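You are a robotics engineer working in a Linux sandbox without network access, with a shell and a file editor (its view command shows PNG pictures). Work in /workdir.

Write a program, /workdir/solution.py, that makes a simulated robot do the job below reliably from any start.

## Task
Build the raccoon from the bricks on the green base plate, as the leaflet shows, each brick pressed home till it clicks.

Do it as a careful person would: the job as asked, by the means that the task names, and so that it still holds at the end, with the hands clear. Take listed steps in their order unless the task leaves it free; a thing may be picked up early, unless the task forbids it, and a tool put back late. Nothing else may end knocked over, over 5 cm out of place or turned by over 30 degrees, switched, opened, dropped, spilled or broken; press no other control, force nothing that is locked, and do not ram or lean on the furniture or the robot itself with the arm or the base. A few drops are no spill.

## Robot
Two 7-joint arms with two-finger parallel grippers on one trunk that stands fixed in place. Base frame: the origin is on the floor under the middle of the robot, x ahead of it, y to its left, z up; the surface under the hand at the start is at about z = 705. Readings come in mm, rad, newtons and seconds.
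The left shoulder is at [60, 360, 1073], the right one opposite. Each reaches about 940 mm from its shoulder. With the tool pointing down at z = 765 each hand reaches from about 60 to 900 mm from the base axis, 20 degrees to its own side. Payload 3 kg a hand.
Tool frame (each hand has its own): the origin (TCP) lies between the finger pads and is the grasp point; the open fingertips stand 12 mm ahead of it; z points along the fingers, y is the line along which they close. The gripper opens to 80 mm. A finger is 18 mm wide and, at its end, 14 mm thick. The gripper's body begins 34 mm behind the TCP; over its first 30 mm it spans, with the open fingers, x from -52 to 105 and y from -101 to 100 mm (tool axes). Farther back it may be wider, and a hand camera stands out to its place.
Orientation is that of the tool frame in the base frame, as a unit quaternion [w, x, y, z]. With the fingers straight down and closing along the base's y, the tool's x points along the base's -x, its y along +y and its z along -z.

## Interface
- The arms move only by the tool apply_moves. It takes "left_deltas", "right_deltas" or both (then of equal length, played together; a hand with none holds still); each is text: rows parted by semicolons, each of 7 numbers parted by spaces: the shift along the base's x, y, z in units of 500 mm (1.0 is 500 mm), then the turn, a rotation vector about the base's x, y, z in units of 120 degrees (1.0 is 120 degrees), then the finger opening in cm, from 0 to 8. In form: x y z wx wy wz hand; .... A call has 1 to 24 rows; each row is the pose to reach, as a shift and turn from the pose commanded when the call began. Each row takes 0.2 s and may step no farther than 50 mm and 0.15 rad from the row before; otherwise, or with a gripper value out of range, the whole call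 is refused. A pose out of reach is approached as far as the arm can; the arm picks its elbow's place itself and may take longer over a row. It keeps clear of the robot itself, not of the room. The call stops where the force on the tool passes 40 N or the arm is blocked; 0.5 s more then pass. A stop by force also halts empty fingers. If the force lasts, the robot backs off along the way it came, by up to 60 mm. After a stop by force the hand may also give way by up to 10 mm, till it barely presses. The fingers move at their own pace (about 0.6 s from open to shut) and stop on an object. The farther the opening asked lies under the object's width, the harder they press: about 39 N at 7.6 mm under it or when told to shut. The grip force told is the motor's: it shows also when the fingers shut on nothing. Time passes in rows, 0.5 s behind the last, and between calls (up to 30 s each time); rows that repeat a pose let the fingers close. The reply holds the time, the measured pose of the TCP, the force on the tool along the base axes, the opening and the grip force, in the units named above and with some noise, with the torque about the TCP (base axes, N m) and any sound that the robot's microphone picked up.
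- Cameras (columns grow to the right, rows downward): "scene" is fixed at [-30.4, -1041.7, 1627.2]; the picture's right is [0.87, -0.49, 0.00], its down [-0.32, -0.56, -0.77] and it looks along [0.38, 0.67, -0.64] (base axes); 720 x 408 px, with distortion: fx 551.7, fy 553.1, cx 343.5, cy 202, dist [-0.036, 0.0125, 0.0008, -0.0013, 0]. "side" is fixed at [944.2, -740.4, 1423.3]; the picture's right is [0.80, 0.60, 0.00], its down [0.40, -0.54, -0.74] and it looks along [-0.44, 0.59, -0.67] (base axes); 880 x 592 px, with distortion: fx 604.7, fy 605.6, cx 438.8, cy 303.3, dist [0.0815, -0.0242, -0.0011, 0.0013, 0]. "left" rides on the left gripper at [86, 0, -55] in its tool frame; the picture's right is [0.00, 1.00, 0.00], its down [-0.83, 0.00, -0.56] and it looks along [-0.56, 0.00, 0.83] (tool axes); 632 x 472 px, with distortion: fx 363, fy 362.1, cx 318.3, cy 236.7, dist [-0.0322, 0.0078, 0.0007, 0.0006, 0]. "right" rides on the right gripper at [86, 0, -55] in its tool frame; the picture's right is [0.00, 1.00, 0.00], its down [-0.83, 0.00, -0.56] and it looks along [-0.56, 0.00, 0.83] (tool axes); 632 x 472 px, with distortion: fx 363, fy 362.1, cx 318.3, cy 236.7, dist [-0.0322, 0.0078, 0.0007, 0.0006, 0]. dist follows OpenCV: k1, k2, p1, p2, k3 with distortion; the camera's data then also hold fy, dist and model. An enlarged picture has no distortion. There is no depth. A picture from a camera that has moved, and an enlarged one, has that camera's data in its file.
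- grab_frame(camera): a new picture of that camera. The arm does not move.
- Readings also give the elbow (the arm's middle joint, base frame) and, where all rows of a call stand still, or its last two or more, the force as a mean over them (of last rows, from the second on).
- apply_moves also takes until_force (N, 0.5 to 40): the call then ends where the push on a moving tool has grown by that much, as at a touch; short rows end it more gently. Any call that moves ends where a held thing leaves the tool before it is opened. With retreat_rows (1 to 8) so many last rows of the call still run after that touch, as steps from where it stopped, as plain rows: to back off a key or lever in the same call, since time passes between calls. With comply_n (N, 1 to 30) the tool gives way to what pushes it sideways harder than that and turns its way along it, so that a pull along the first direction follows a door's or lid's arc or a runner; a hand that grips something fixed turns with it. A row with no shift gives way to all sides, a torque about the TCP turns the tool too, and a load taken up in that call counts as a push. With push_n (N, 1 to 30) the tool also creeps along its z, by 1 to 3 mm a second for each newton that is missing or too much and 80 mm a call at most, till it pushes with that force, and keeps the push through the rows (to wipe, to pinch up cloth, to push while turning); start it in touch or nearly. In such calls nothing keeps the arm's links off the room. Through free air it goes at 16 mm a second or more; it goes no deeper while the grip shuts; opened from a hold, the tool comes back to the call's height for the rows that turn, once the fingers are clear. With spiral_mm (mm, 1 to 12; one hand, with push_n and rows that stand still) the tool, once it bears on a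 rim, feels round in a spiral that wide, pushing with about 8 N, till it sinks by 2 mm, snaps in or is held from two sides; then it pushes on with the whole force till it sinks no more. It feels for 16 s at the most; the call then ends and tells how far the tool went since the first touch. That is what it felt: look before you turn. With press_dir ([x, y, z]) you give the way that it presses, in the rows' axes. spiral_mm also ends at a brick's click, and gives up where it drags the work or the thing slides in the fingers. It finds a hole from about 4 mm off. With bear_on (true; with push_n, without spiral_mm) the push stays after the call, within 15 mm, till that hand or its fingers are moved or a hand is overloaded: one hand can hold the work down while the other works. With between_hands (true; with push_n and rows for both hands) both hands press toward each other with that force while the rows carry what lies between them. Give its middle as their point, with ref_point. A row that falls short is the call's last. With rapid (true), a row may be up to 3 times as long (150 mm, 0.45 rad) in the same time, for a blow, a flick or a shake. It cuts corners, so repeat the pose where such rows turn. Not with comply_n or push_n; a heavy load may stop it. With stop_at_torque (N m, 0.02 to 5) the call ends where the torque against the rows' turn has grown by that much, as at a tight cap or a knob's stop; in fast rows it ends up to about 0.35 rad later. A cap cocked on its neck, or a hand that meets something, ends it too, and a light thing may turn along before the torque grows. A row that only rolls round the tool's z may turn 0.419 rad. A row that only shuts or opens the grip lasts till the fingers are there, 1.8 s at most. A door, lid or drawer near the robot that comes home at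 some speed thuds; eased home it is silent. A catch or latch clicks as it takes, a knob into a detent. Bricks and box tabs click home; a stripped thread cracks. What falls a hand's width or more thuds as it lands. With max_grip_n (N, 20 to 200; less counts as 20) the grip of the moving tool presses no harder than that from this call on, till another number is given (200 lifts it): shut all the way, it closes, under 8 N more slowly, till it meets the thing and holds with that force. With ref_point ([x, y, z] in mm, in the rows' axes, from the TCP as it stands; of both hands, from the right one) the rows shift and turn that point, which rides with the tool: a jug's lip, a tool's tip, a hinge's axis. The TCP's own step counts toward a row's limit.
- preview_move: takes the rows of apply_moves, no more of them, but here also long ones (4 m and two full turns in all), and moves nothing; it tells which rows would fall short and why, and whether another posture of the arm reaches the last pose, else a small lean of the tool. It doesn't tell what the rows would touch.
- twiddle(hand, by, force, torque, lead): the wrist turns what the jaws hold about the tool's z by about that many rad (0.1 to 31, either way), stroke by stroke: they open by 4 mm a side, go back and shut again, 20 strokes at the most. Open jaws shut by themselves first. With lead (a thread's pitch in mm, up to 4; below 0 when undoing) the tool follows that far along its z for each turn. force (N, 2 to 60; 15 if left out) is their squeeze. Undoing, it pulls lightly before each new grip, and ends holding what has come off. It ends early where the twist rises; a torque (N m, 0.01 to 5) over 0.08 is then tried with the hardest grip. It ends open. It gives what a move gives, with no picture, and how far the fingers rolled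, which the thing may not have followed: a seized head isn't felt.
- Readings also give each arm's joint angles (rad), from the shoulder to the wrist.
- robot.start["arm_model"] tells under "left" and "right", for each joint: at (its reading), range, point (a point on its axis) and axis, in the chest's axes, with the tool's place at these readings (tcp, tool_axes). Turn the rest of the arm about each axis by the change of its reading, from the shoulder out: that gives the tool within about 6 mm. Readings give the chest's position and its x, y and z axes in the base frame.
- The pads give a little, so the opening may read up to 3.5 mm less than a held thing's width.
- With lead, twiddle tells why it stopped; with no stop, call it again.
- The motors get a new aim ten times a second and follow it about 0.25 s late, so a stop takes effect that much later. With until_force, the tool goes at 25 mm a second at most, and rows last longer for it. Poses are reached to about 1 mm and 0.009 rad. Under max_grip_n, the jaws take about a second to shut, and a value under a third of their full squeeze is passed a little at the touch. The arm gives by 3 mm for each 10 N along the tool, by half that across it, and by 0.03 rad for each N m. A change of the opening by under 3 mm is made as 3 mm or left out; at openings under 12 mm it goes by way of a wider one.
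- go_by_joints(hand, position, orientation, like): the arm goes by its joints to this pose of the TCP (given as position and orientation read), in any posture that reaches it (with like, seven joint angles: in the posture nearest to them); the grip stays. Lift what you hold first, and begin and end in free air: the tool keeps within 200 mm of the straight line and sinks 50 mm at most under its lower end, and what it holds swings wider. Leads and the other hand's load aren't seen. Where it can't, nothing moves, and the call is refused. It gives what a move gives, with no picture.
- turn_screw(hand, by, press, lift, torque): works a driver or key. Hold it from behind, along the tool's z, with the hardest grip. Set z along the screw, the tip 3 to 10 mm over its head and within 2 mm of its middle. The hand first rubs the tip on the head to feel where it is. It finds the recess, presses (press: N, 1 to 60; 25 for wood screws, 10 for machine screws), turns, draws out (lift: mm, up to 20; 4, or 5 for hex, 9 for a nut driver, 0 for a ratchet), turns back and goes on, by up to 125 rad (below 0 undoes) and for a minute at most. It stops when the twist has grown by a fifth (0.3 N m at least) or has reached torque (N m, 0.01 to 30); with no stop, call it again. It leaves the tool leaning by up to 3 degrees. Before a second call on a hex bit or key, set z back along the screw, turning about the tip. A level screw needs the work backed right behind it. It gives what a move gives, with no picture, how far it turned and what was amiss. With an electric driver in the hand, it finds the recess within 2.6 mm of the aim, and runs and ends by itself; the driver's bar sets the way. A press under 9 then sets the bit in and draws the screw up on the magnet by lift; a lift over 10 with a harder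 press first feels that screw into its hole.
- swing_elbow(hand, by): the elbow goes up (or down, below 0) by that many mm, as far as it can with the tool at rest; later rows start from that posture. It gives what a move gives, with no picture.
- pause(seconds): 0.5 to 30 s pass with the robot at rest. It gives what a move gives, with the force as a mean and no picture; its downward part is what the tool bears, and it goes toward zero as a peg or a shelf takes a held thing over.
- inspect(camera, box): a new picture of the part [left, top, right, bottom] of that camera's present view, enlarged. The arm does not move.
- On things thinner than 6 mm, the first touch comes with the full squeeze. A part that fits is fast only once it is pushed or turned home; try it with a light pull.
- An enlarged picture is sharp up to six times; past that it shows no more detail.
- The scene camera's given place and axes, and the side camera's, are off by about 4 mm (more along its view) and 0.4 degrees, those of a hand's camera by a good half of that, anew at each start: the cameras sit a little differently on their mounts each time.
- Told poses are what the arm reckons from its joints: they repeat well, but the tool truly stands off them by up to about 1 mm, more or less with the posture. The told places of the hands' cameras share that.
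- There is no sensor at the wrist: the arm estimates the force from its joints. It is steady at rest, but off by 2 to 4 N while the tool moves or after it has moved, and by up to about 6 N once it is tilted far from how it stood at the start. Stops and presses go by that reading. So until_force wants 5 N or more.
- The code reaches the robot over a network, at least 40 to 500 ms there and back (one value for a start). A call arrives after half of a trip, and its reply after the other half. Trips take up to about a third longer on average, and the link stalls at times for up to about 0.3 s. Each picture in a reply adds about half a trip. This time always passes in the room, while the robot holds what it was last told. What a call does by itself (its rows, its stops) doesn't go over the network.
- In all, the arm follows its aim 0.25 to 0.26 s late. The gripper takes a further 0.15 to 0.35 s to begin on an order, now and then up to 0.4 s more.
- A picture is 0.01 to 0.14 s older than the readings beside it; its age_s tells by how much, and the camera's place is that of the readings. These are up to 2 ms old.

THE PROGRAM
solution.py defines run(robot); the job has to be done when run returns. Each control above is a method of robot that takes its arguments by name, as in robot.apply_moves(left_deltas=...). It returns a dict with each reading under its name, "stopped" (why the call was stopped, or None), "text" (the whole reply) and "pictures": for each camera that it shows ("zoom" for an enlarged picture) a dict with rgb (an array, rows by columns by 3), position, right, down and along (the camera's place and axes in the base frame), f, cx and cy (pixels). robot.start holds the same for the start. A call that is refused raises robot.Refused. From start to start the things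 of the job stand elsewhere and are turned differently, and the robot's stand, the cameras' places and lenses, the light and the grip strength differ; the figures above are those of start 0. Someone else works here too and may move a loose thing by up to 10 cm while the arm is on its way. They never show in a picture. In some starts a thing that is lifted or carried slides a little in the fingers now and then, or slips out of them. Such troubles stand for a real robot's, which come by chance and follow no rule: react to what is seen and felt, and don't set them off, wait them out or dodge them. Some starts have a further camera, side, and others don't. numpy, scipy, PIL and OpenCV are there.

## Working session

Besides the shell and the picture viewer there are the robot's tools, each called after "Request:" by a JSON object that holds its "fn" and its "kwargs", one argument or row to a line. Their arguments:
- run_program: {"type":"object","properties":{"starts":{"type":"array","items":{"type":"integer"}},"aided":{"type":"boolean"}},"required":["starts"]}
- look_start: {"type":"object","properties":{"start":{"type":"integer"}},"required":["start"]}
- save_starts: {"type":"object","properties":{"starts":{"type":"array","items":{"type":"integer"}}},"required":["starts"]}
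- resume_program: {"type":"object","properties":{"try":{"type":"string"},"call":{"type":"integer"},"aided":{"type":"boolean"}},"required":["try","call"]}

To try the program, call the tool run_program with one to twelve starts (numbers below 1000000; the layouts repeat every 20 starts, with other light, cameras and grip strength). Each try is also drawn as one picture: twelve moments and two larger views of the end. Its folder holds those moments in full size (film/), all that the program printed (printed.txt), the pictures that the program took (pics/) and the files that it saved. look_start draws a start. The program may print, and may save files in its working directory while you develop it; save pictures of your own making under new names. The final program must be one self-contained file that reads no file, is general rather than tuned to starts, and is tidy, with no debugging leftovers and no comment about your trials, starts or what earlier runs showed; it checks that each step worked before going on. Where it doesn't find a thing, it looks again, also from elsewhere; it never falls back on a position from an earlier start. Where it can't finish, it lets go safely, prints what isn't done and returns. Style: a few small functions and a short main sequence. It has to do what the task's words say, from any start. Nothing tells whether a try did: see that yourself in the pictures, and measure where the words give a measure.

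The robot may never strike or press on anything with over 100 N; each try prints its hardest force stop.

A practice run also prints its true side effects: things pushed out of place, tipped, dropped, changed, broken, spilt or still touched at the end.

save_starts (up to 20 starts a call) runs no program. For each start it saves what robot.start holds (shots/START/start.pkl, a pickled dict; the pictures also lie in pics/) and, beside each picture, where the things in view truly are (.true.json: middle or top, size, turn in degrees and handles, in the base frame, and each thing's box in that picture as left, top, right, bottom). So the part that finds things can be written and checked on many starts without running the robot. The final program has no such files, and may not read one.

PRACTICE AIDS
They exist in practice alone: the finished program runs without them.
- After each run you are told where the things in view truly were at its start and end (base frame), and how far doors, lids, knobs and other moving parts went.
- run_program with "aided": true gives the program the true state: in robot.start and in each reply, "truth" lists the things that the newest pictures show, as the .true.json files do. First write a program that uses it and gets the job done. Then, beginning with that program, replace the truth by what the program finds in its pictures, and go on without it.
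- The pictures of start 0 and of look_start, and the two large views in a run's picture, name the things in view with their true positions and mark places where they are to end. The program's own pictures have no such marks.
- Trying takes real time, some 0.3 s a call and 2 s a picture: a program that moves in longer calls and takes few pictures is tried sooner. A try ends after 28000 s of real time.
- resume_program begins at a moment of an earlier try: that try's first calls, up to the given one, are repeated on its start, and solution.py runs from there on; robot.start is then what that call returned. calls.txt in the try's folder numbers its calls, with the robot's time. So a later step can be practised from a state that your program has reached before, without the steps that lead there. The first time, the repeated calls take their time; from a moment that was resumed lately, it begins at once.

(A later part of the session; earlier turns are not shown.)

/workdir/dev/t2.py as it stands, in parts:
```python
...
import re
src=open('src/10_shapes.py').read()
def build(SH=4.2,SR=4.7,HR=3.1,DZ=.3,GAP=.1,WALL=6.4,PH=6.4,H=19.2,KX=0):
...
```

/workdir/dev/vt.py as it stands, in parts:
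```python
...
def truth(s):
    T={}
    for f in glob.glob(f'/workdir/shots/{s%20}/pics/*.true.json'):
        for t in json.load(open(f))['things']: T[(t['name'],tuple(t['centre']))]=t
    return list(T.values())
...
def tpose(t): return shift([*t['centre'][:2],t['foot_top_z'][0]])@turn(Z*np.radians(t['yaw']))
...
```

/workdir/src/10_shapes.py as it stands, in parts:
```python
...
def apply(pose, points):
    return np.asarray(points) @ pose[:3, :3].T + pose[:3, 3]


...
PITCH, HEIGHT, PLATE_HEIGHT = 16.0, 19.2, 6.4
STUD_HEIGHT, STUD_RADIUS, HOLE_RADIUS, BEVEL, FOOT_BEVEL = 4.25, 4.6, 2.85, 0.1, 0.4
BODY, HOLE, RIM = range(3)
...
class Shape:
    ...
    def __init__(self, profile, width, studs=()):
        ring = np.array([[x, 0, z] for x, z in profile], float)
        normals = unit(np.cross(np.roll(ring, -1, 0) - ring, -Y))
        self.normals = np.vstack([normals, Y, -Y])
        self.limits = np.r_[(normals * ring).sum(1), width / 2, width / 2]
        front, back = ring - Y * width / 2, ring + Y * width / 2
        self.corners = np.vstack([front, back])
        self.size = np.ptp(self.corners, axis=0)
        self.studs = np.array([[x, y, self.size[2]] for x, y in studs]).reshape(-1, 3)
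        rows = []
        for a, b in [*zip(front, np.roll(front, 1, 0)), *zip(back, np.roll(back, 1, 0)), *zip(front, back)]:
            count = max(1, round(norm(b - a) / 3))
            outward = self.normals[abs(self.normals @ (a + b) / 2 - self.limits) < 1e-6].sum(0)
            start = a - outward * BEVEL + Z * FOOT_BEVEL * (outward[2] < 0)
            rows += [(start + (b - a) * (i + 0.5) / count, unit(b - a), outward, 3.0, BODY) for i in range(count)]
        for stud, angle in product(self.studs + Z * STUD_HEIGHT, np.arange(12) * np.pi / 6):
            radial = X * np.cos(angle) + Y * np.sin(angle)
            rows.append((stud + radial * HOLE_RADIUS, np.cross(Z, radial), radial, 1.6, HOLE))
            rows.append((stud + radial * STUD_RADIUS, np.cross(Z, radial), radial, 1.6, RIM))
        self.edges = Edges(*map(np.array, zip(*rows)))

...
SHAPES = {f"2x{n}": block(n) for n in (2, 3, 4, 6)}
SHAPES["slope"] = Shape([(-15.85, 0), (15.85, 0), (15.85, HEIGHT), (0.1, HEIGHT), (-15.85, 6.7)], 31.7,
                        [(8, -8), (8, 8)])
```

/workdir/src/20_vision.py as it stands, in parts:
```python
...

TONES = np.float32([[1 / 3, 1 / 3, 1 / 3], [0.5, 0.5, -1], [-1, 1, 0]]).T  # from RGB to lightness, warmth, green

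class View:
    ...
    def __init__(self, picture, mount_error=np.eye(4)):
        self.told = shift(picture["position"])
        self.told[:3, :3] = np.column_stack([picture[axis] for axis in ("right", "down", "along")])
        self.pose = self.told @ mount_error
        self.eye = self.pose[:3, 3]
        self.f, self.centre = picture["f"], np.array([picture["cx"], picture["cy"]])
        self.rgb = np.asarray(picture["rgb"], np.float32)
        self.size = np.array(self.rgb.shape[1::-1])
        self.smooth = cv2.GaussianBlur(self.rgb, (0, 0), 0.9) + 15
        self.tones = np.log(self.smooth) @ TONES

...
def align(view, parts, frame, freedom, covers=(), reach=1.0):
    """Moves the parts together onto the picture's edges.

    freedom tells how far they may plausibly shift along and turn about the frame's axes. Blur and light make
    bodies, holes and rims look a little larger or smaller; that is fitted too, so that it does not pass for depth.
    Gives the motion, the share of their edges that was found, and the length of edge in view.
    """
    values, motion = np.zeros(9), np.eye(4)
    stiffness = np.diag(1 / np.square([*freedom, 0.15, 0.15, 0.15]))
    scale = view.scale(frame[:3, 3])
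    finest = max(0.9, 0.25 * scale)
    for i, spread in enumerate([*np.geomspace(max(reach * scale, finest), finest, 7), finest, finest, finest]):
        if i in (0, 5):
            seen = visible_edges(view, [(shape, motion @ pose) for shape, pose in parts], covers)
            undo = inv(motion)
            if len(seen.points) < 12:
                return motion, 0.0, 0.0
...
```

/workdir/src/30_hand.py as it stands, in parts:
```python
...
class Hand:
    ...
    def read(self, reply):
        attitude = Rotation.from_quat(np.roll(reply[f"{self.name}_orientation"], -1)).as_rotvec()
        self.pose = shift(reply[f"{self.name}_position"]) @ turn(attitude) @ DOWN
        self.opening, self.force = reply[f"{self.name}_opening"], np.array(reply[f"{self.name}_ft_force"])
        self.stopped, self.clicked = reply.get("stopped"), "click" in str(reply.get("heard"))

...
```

View /workdir/dev/a.jpg

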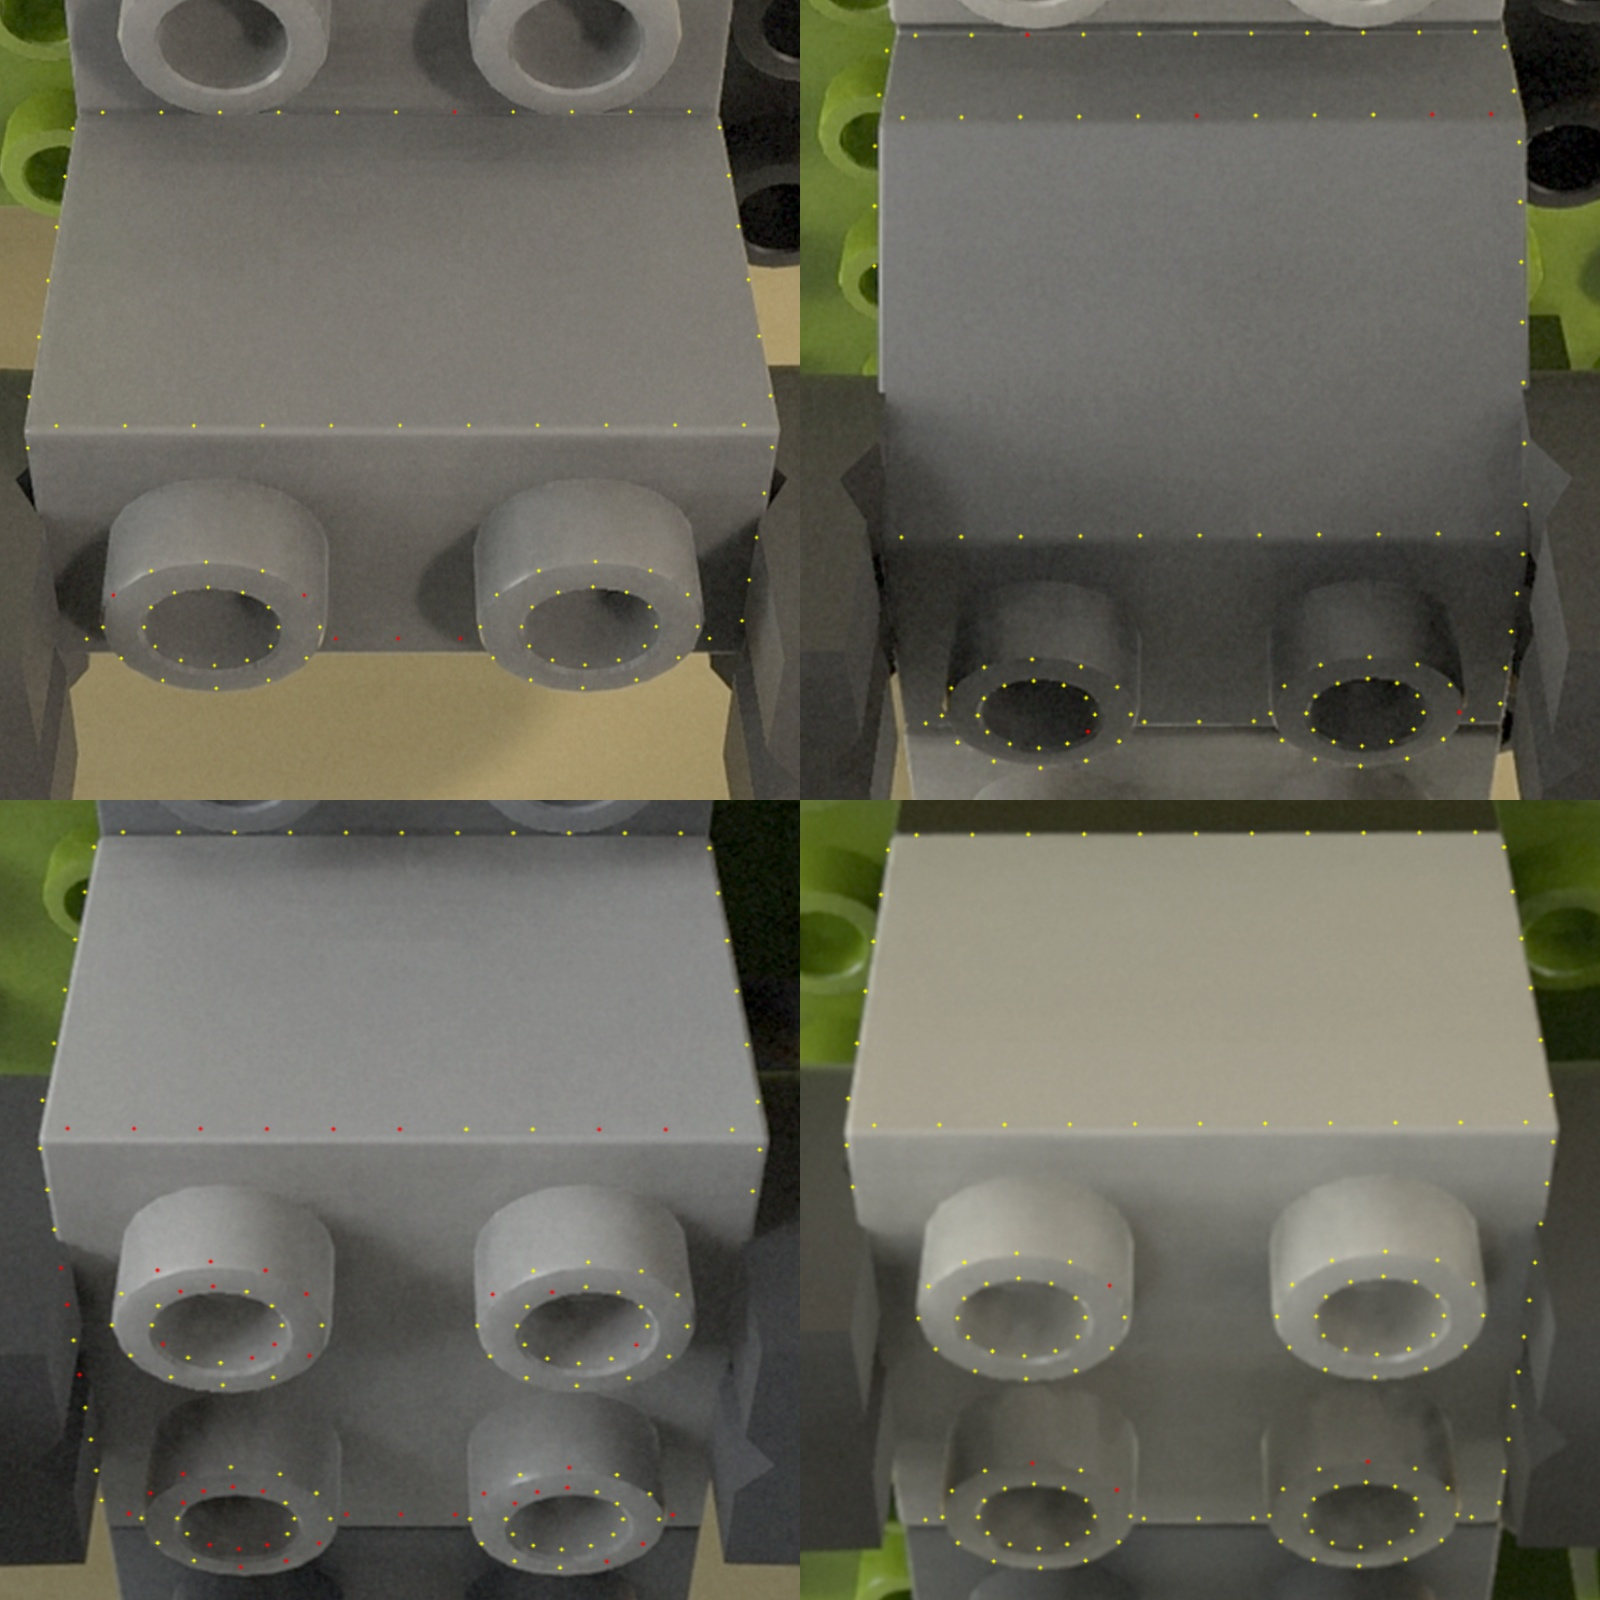

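```bash
cd /workdir && python3 - <<'E'
import re
p='src/20_vision.py'; s=open(p).read()
s=s.replace('np.array([picture["cx"], picture["cy"]])','np.array([picture["cx"], picture["cy"]]) - 0.5')
s=s.replace('[*freedom, 0.15, 0.15, 0.15]','[*freedom, *SWELL]')
s=s.replace('TONES = np.float32','SWELL = 0.04, 0.15, 0.15  # how much larger or smaller bodies, holes and rims may look\nTONES = np.float32')
open(p,'w').write(s)
p='src/10_shapes.py'; s=open(p).read()
s=s.replace('start = a - outward * BEVEL + Z * FOOT_BEVEL * (outward[2] < 0)','start = a - outward * [BEVEL, BEVEL, 0] + Z * FOOT_BEVEL * (outward[2] < 0)')
s=s.replace('2.85, 0.1, 0.4','2.88, 0.1, 0.5').replace('(0.1, HEIGHT), (-15.85, 6.7)','(-0.3, HEIGHT), (-15.85, 6.7)')
open(p,'w').write(s)
E
python3 dev/t10.py fit; sed -i 's/^SWELL = 0.04/SWELL = 0.01/' src/20_vision.py; python3 dev/t10.py
```

```text
013_start0 black 2x3 -1.0 q 0.87 0.88 [ 0.04 -0.06  0.31 -0.16  0.12  0.11] [ 0.01  0.11 -0.05]
013_start0 black 2x3 1.0 q 0.81 0.87 [-0.02  0.03  0.    0.05 -0.04 -0.21] [-0.01  0.02 -0.02]
013_start0 black 2x2 -1.0 q 0.86 0.90 [ 0.12  0.14  0.28 -0.18  0.07 -0.02] [ 0.    0.01 -0.03]
013_start0 grey 2x6 -1.0 q 0.82 0.87 [ 0.02 -0.02 -0.02  0.1  -0.29  0.08] [ 0.01 -0.03  0.01]
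013_start0 white 2x2 1.0 q 0.87 0.74 [ 0.18  0.05 -0.09  0.19  0.01  0.04] [ 0.02  0.01 -0.01]
013_start0 grey slope -1.0 q 0.82 0.86 [ 0.14  0.1  -0.44 -0.06  1.12 -0.03] [0.04 0.02 0.06]
013_start0 white 2x2 -1.0 q 0.82 0.84 [ 0.17  0.03  0.16 -0.16 -0.03  0.02] [ 0.04 -0.    0.01]
013_start0 grey slope 1.0 q 0.80 0.78 [ 0.21  0.02 -0.12 -0.05  0.5  -0.05] [0.05 0.05 0.04]
013_start3 black 2x3 1.0 q 0.89 0.83 [ 0.08 -0.03  0.13  0.24  0.12 -0.16] [ 0.01  0.07 -0.02]
013_start3 black 2x3 -1.0 q 0.79 0.90 [ 0.26 -0.12 -0.03 -0.12  0.13 -0.03] [-0.02  0.05 -0.02]
013_start3 black 2x2 -1.0 q 0.85 0.91 [ 0.14  0.1   0.32  0.02 -0.15  0.01] [ 0.02  0.03 -0.03]
013_start3 grey 2x6 -1.0 q 0.83 0.88 [ 0.04  0.05 -0.    0.05 -0.15 -0.03] [ 0.01 -0.03  0.  ]
013_start3 white 2x2 -1.0 q 0.80 0.85 [-0.03 -0.02  0.08 -0.02  0.03 -0.05] [ 0.01 -0.05 -0.01]
013_start3 grey slope -1.0 q 0.82 0.86 [-0.26 -0.   -0.22  0.02  1.06 -0.02] [0.06 0.04 0.07]
013_start3 white 2x2 -1.0 q 0.81 0.87 [-0.18  0.11  0.58  0.03 -0.31  0.09] [ 0.01 -0.04 -0.04]
013_start3 grey slope 1.0 q 0.83 0.84 [-0.04  0.19 -0.17  0.11  1.13  0.05] [0.05 0.06 0.03]
{'b_foot': 0.167, 'b_top': 0.287, 'b_side': -0.027, 'b_holez': 0.212, 'b_rimz': 0.157, 'b_hole': -0.013, 'b_rim': 0.004, 'p_foot': 0.089, 'p_side': -0.002, 'p_holez': 0.084, 'p_rimz': 0.031, 'p_hole': -0.027, 'p_rim': 0.02, 'ridge': 0.217, 'lip': 0.227, 'layer': -0.047, 'du': 0.009, 'dv': -0.129} 0.0821124087897098
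013_start0 black 2x3 -1.0 q 0.87 0.87 [ 0.   -0.06  0.34 -0.17  0.12  0.11] [ 0.    0.11 -0.05]
013_start0 black 2x3 1.0 q 0.81 0.86 [ 0.04  0.03 -0.03  0.05 -0.05 -0.22] [-0.    0.02 -0.01]
013_start0 black 2x2 -1.0 q 0.85 0.90 [ 0.08  0.14  0.31 -0.19  0.08 -0.03] [ 0.    0.01 -0.03]
013_start0 grey 2x6 -1.0 q 0.81 0.87 [-0.01 -0.02  0.02  0.1  -0.28  0.08] [ 0.   -0.03  0.01]
013_start0 white 2x2 1.0 q 0.86 0.74 [ 0.12  0.05 -0.06  0.19  0.02  0.04] [ 0.    0.01 -0.01]
013_start0 grey slope -1.0 q 0.82 0.85 [-0.03  0.1  -0.3  -0.04  1.03 -0.03] [0.   0.01 0.02]
013_start0 white 2x2 -1.0 q 0.82 0.83 [ 0.01  0.03  0.25 -0.16 -0.03  0.01] [ 0.   -0.01  0.  ]
013_start0 grey slope 1.0 q 0.80 0.76 [ 0.02  0.01  0.   -0.06  0.57 -0.05] [0.   0.05 0.04]
013_start3 black 2x3 1.0 q 0.89 0.83 [ 0.06 -0.03  0.14  0.24  0.13 -0.16] [ 0.    0.07 -0.02]
013_start3 black 2x3 -1.0 q 0.79 0.89 [ 0.33 -0.12 -0.07 -0.12  0.11 -0.03] [-0.    0.05 -0.02]
013_start3 black 2x2 -1.0 q 0.85 0.90 [ 0.15  0.1   0.32  0.02 -0.15 -0.01] [ 0.    0.03 -0.03]
013_start3 grey 2x6 -1.0 q 0.83 0.88 [-0.01  0.06  0.06  0.04 -0.14 -0.02] [ 0.   -0.03  0.  ]
013_start3 white 2x2 -1.0 q 0.79 0.85 [-0.13 -0.04  0.16  0.02  0.07 -0.05] [ 0.   -0.05 -0.02]
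013_start3 grey slope -1.0 q 0.82 0.83 [-0.51 -0.   -0.15  0.02  1.25 -0.02] [0.   0.04 0.07]
013_start3 white 2x2 -1.0 q 0.81 0.87 [-0.21  0.12  0.58  0.03 -0.31  0.09] [ 0.   -0.04 -0.04]
013_start3 grey slope 1.0 q 0.83 0.84 [-0.27  0.19 -0.01  0.1   1.29  0.07] [0.   0.07 0.04]
```

```bash
cd /workdir && sed -i 's/^SWELL = 0.01/SWELL = 0.05/' src/20_vision.py; grep -v '^\s*$' runs/013_start3/printed.txt | grep -v recognise | sed -n 20,140p | cut -c1-330
```

```text
[ 98.2]   PROBE black 2x3 0 [ 0.2   0.09  3.16  0.48  0.14 -0.16] F [-1.3  1.5  8.5] held [  0.91  -0.68 -20.62]
[100.0]   press F [-2.3  2.2 11. ] click False
[101.0]   press F [-3.9  3.4 15.5] click False
[101.9]   press F [-2.1  3.1 13.8] click False
[102.8]   press F [-2.6  3.5 15.2] click True
[102.8]   SEATED black 2x3 True [ 0.24  0.06  0.12  0.37  0.07 -0.17] held [  0.82  -0.97 -20.34]
[106.8]   VERIFY q 0.84 [-0.22  0.1   0.43  0.52  0.09  0.01]
[110.8] plan black 2x3 right cost 0.1 [ 0.  -0.  20.5] wrist [32.28  2.61]
[114.9] hover q 0.95 [ 0.34  1.01  2.29 -0.06 -0.09  0.01] z 712.3
[122.9] load q 0.92 moved [ 0.64  0.97 -2.1   0.07 -0.    0.07]
[130.2]   touch F [-0.7 -0.5  9.4] click False
[130.2]   PROBE black 2x3 0 [-0.11  0.06  3.3   0.11 -0.05 -0.04] F [-0.7 -0.5  9.4] held [ -0.29  -0.63 -23.2 ]
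[131.9]   press F [-2.1 -2.  14.2] click False
[132.8]   press F [-2.9 -2.8 16.7] click False
[133.7]   press F [-3.8 -3.9 19.5] click False
[134.6]   press F [-3.5 -3.3 18.6] click True
[134.6]   SEATED black 2x3 True [-0.08  0.07  0.18  0.17 -0.03 -0.06] held [ -0.11  -0.68 -22.93]
[138.5]   VERIFY q 0.85 [-0.03  0.14  0.13  0.2   0.08 -0.01]
[138.5] plan black 2x2 right cost 0.4 [ 0.   0.  20.5] wrist [-22.3  -88.85]
[142.1] hover q 0.95 [-0.6   0.4   0.95  0.   -0.04  0.01] z 711.8
[156.8]   touch F [-1.3 -2.   8.7] click False
[156.8]   PROBE black 2x2 0 [-0.45 -0.13  2.79  0.    0.26  0.06] F [-1.3 -2.   8.7] held [  0.26  -0.29 -20.18]
[158.5]   press F [-2.  -2.8 11.2] click False
[159.4]   press F [-1.4 -2.1  9.9] click True
[159.4]   SEATED black 2x2 True [-0.42 -0.13  0.2   0.01  0.22  0.03] held [  0.39  -0.43 -20.09]
[163.4]   VERIFY q 0.80 [-0.5  -0.22 -0.4  -0.48  0.35  0.38]
[163.4] plan grey 2x6 right cost 0.4 [ 0.   0.  20.5] wrist [ 28.84 -84.8 ]
[167.5] hover q 0.86 [ 0.12  0.94 -0.05 -0.01  0.    0.  ] z 711.8
[175.8] load q 0.87 moved [ 0.26  1.17  0.89 -0.12  0.16  0.01]
[183.2]   touch F [-1.3 -1.8  9.7] click False
[183.2]   PROBE grey 2x6 0 [-0.14 -0.09  3.2   0.03  0.13 -0.04] F [-1.3 -1.8  9.7] held [  1.11  -0.47 -19.64]
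[184.9]   press F [-2.2 -2.6 12.2] click False
[185.8]   press F [-2.9 -3.3 14.5] click False
[186.7]   press F [-4.1 -4.4 18.4] click False
[187.6]   press F [-4.4 -4.8 20.2] click False
[188.5]   press F [-4.1 -4.4 22.4] click False
[189.5]   press F [-3.2 -3.8 20.8] click True
[189.5]   SEATED grey 2x6 True [-0.19 -0.06 -0.02 -0.06  0.25 -0.04] held [  1.12  -0.48 -19.53]
[193.5]   VERIFY q 0.90 [-0.27 -0.09 -0.4  -0.25  0.19 -0.02]
[197.3] plan white 2x2 left cost 0.4 [-0.  -0.  20.5] wrist [38.24 86.92]
[199.9] hover q 0.90 [-0.12 -0.33  0.57  0.01 -0.1   0.03] z 710.2
[215.0]   move #177 left goal [442.1   44.2  748.74] miss [ 0.1  -0.11  4.16  0.26 -0.15  0.07] F [-2.5  2.5  9.8] op 30.8 {} ['heard: pop']
[215.0]   touch F [-2.5  2.5  9.8] click False
[215.0]   PROBE white 2x2 0 [-0.6  -0.01  2.64 -0.18 -0.05 -0.02] F [-2.5  2.5  9.8] held [  0.23   0.11 -20.5 ]
[216.7]   press F [-2.3  1.8  8.2] click False
[217.6]   move #181 left goal [442.1   44.2  745.74] miss [ 0.69 -0.43  4.36  0.14 -0.15  0.07] F [-3.4  2.  11. ] op 30.8 {} ['heard: click, click']
[217.6]   press F [-3.4  2.  11. ] click True
[217.6]   SEATED white 2x2 True [-0.31 -0.05 -0.07 -0.02  0.04 -0.01] held [ -0.31  -0.01 -20.17]
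[221.7]   VERIFY q 0.87 [ 0.03 -0.07  0.13 -0.32 -0.07  0.1 ]
[225.5] plan grey slope right cost 0.6 [ 3.  -0.  20.5] wrist [-19.34 -83.09]
[228.2] hover q 0.88 [ 0.33 -0.75 -0.27  0.03 -0.01  0.11] z 711.0
[243.3]   touch F [1.1 0.4 4.6] click False
[243.3]   PROBE grey slope 0 [-0.98 -0.04  1.85 -0.11 -0.   -0.11] F [1.1 0.4 4.6] held [  3.05  -0.41 -20.28]
[244.9]   press F [-0.7 -1.3  8.3] click False
[245.8]   press F [-1.5 -1.6  9.3] click False
[246.7]   press F [-1.6 -1.8  9.8] click False
[247.6]   press F [-2.2 -2.5 12.5] click False
[248.6]   press F [-3.3 -3.4 16.9] click True
[248.6]   SEATED grey slope True [-0.76 -0.04 -0.61  0.02 -0.73 -0.16] held [  2.83  -0.48 -20.4 ]
[252.8]   VERIFY q 0.81 [-0.47 -0.02 -0.17 -0.11  1.12 -0.06]
[256.6] plan white 2x2 left cost 0.4 [-0.   0.  20.5] wrist [-34.43  82.71]
[260.5] hover q 0.92 [-0.87 -0.45  0.19 -0.11  0.02  0.01] z 709.9
[275.8]   touch F [-1.6  3.   8.9] click False
[275.8]   PROBE white 2x2 0 [-0.05 -0.17  3.24 -0.08  0.27  0.09] F [-1.6  3.   8.9] held [ -0.26   0.11 -20.51]
[277.6]   press F [-1.3  2.5 10.9] click False
[278.5]   press F [-1.1  1.6 10.9] click True
[278.5]   SEATED white 2x2 True [-0.13 -0.2   0.56 -0.06  0.39  0.1 ] held [  0.01   0.27 -20.18]
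[282.6]   VERIFY q 0.85 [-0.   -0.11  0.29 -0.31  0.28  0.01]
[286.4] plan grey slope right cost 0.4 [ 3.  -0.  20.5] wrist [ 37.99 -86.39]
[289.8] hover q 0.90 [ 1.29  1.82  1.89 -0.    0.04 -0.14] z 711.5
[298.9] load q 0.87 moved [ 0.2  -0.99 -2.35 -0.09 -0.32  0.07]
[298.9]   plate moved [-0.89  1.04  2.22  0.01 -0.04 -0.04]
[307.0]   touch F [1.5 0.  5.8] click False
[307.0]   PROBE grey slope 0 [ 0.34  0.24  2.74  0.35  0.1  -0.02] F [1.5 0.  5.8] held [ -2.01  -0.34 -22.34]
[308.8]   press F [ 0.2 -1.3 10.1] click False
[309.7]   press F [ 0.2 -1.   9.7] click False
[310.6]   press F [ 0.3 -1.2 10.6] click False
[311.5]   press F [-0.4 -1.8 13.3] click False
[312.4]   press F [-1.2 -2.9 17.3] click True
[312.4]   SEATED grey slope True [ 0.38  0.32 -0.32  0.32  0.67  0.1 ] held [ -2.45  -0.38 -22.16]
[316.6]   VERIFY q 0.87 [ 1.52  0.19 -1.12  0.31 -2.65  0.02]
[316.6] plan black slope right cost 0.4 [ 3.   0.  20.5] wrist [ 45.45 -88.83]
[320.7] hover q 0.92 [-0.25 -1.31 -1.24  0.    0.11  0.01] z 711.1
[329.1] load q 0.90 moved [-0.36  1.04 -0.31 -0.03 -1.35 -0.03]
[336.3]   touch F [-2.3 -2.8 10.5] click False
[336.3]   PROBE black slope 0 [-0.26 -0.32  3.05 -0.13 -0.05 -0.02] F [-2.3 -2.8 10.5] held [  4.59  -0.41 -20.39]
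[338.0]   press F [-3.  -3.8 15.5] click False
[338.9]   press F [-2.3 -3.3 17.3] click False
[339.8]   press F [-3.2 -4.7 22. ] click False
[340.7]   press F [-4.1 -5.4 25. ] click False
[341.6]   press F [-5.1 -6.3 29.4] click False
[342.7]   press F [-5.5 -6.6 31.7] click False
[343.6]   press F [-5.  -6.4 31.8] click False
[343.6] load q 0.90 moved [ 0.57  0.02  2.18  0.04 -0.42  0.04]
[343.6]   SEATED black slope False [-0.38 -0.48  3.1  -0.16 -0.45 -0.14] held [  3.68  -0.28 -18.22]
[347.6]   VERIFY q 0.69 [ 0.09 -0.31  1.3  -1.03 -1.8   0.59]
Not done: no click
[347.6] END todo 5 calls 301 real 521 cpu 27
```

```bash
cd /workdir
python3 - <<'E'
exec(open('/workdir/dev/vt.py').read())
T=truth(0)
for t in T:
    if 'brick' not in t['name']: print(t)
for s in range(20):
    T=truth(s); B=[t for t in T if 'brick' in t['name'] and 'plate' not in t['name']]
    out=[]
    for t in T:
        if t in B or 'plate' in t['name'] or 'tray' in t['name'] or 'table' in t['name']: continue
        sz=np.array(t['size'][:2]); P=tpose(t)
        d=min(norm(np.maximum(abs(apply(inv(P),tpose(b)[:3,3])[:2])-sz/2,0)) for b in B)
        out.append((round(d),t['name'][:16],round(t['foot_top_z'][1]-705)))
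    print(s,sorted(out)[:3])
E
```

```text
{'name': 'light green base plate', 'centre': [500.0, -199.0, 710.0], 'size': [160.0, 96.0, 11.0], 'yaw': -160.0, 'tilt': 0, 'foot_top_z': [705.0, 716.0]}
{'name': 'wooden play tray', 'centre': [539.0, 172.0, 712.0], 'size': [300.0, 260.0, 14.0], 'yaw': -81.0, 'tilt': 0, 'foot_top_z': [705.0, 719.0], 'box': [-3, -5, 405, 180]}
0 []
1 [(100, 'blue stacking ri', 18)]
2 [(100, 'blue stacking ri', 18)]
3 []
4 []
5 [(104, 'leaflet', 265)]
6 [(128, 'leaflet', 265)]
7 [(110, 'leaflet', 265)]
8 [(130, 'leaflet', 265)]
9 [(113, 'blue stacking ri', 18)]
10 []
11 []
12 []
13 [(119, 'blue stacking ri', 18)]
14 []
15 []
16 []
17 []
18 []
19 [(201, 'green stacking r', 18)]
```

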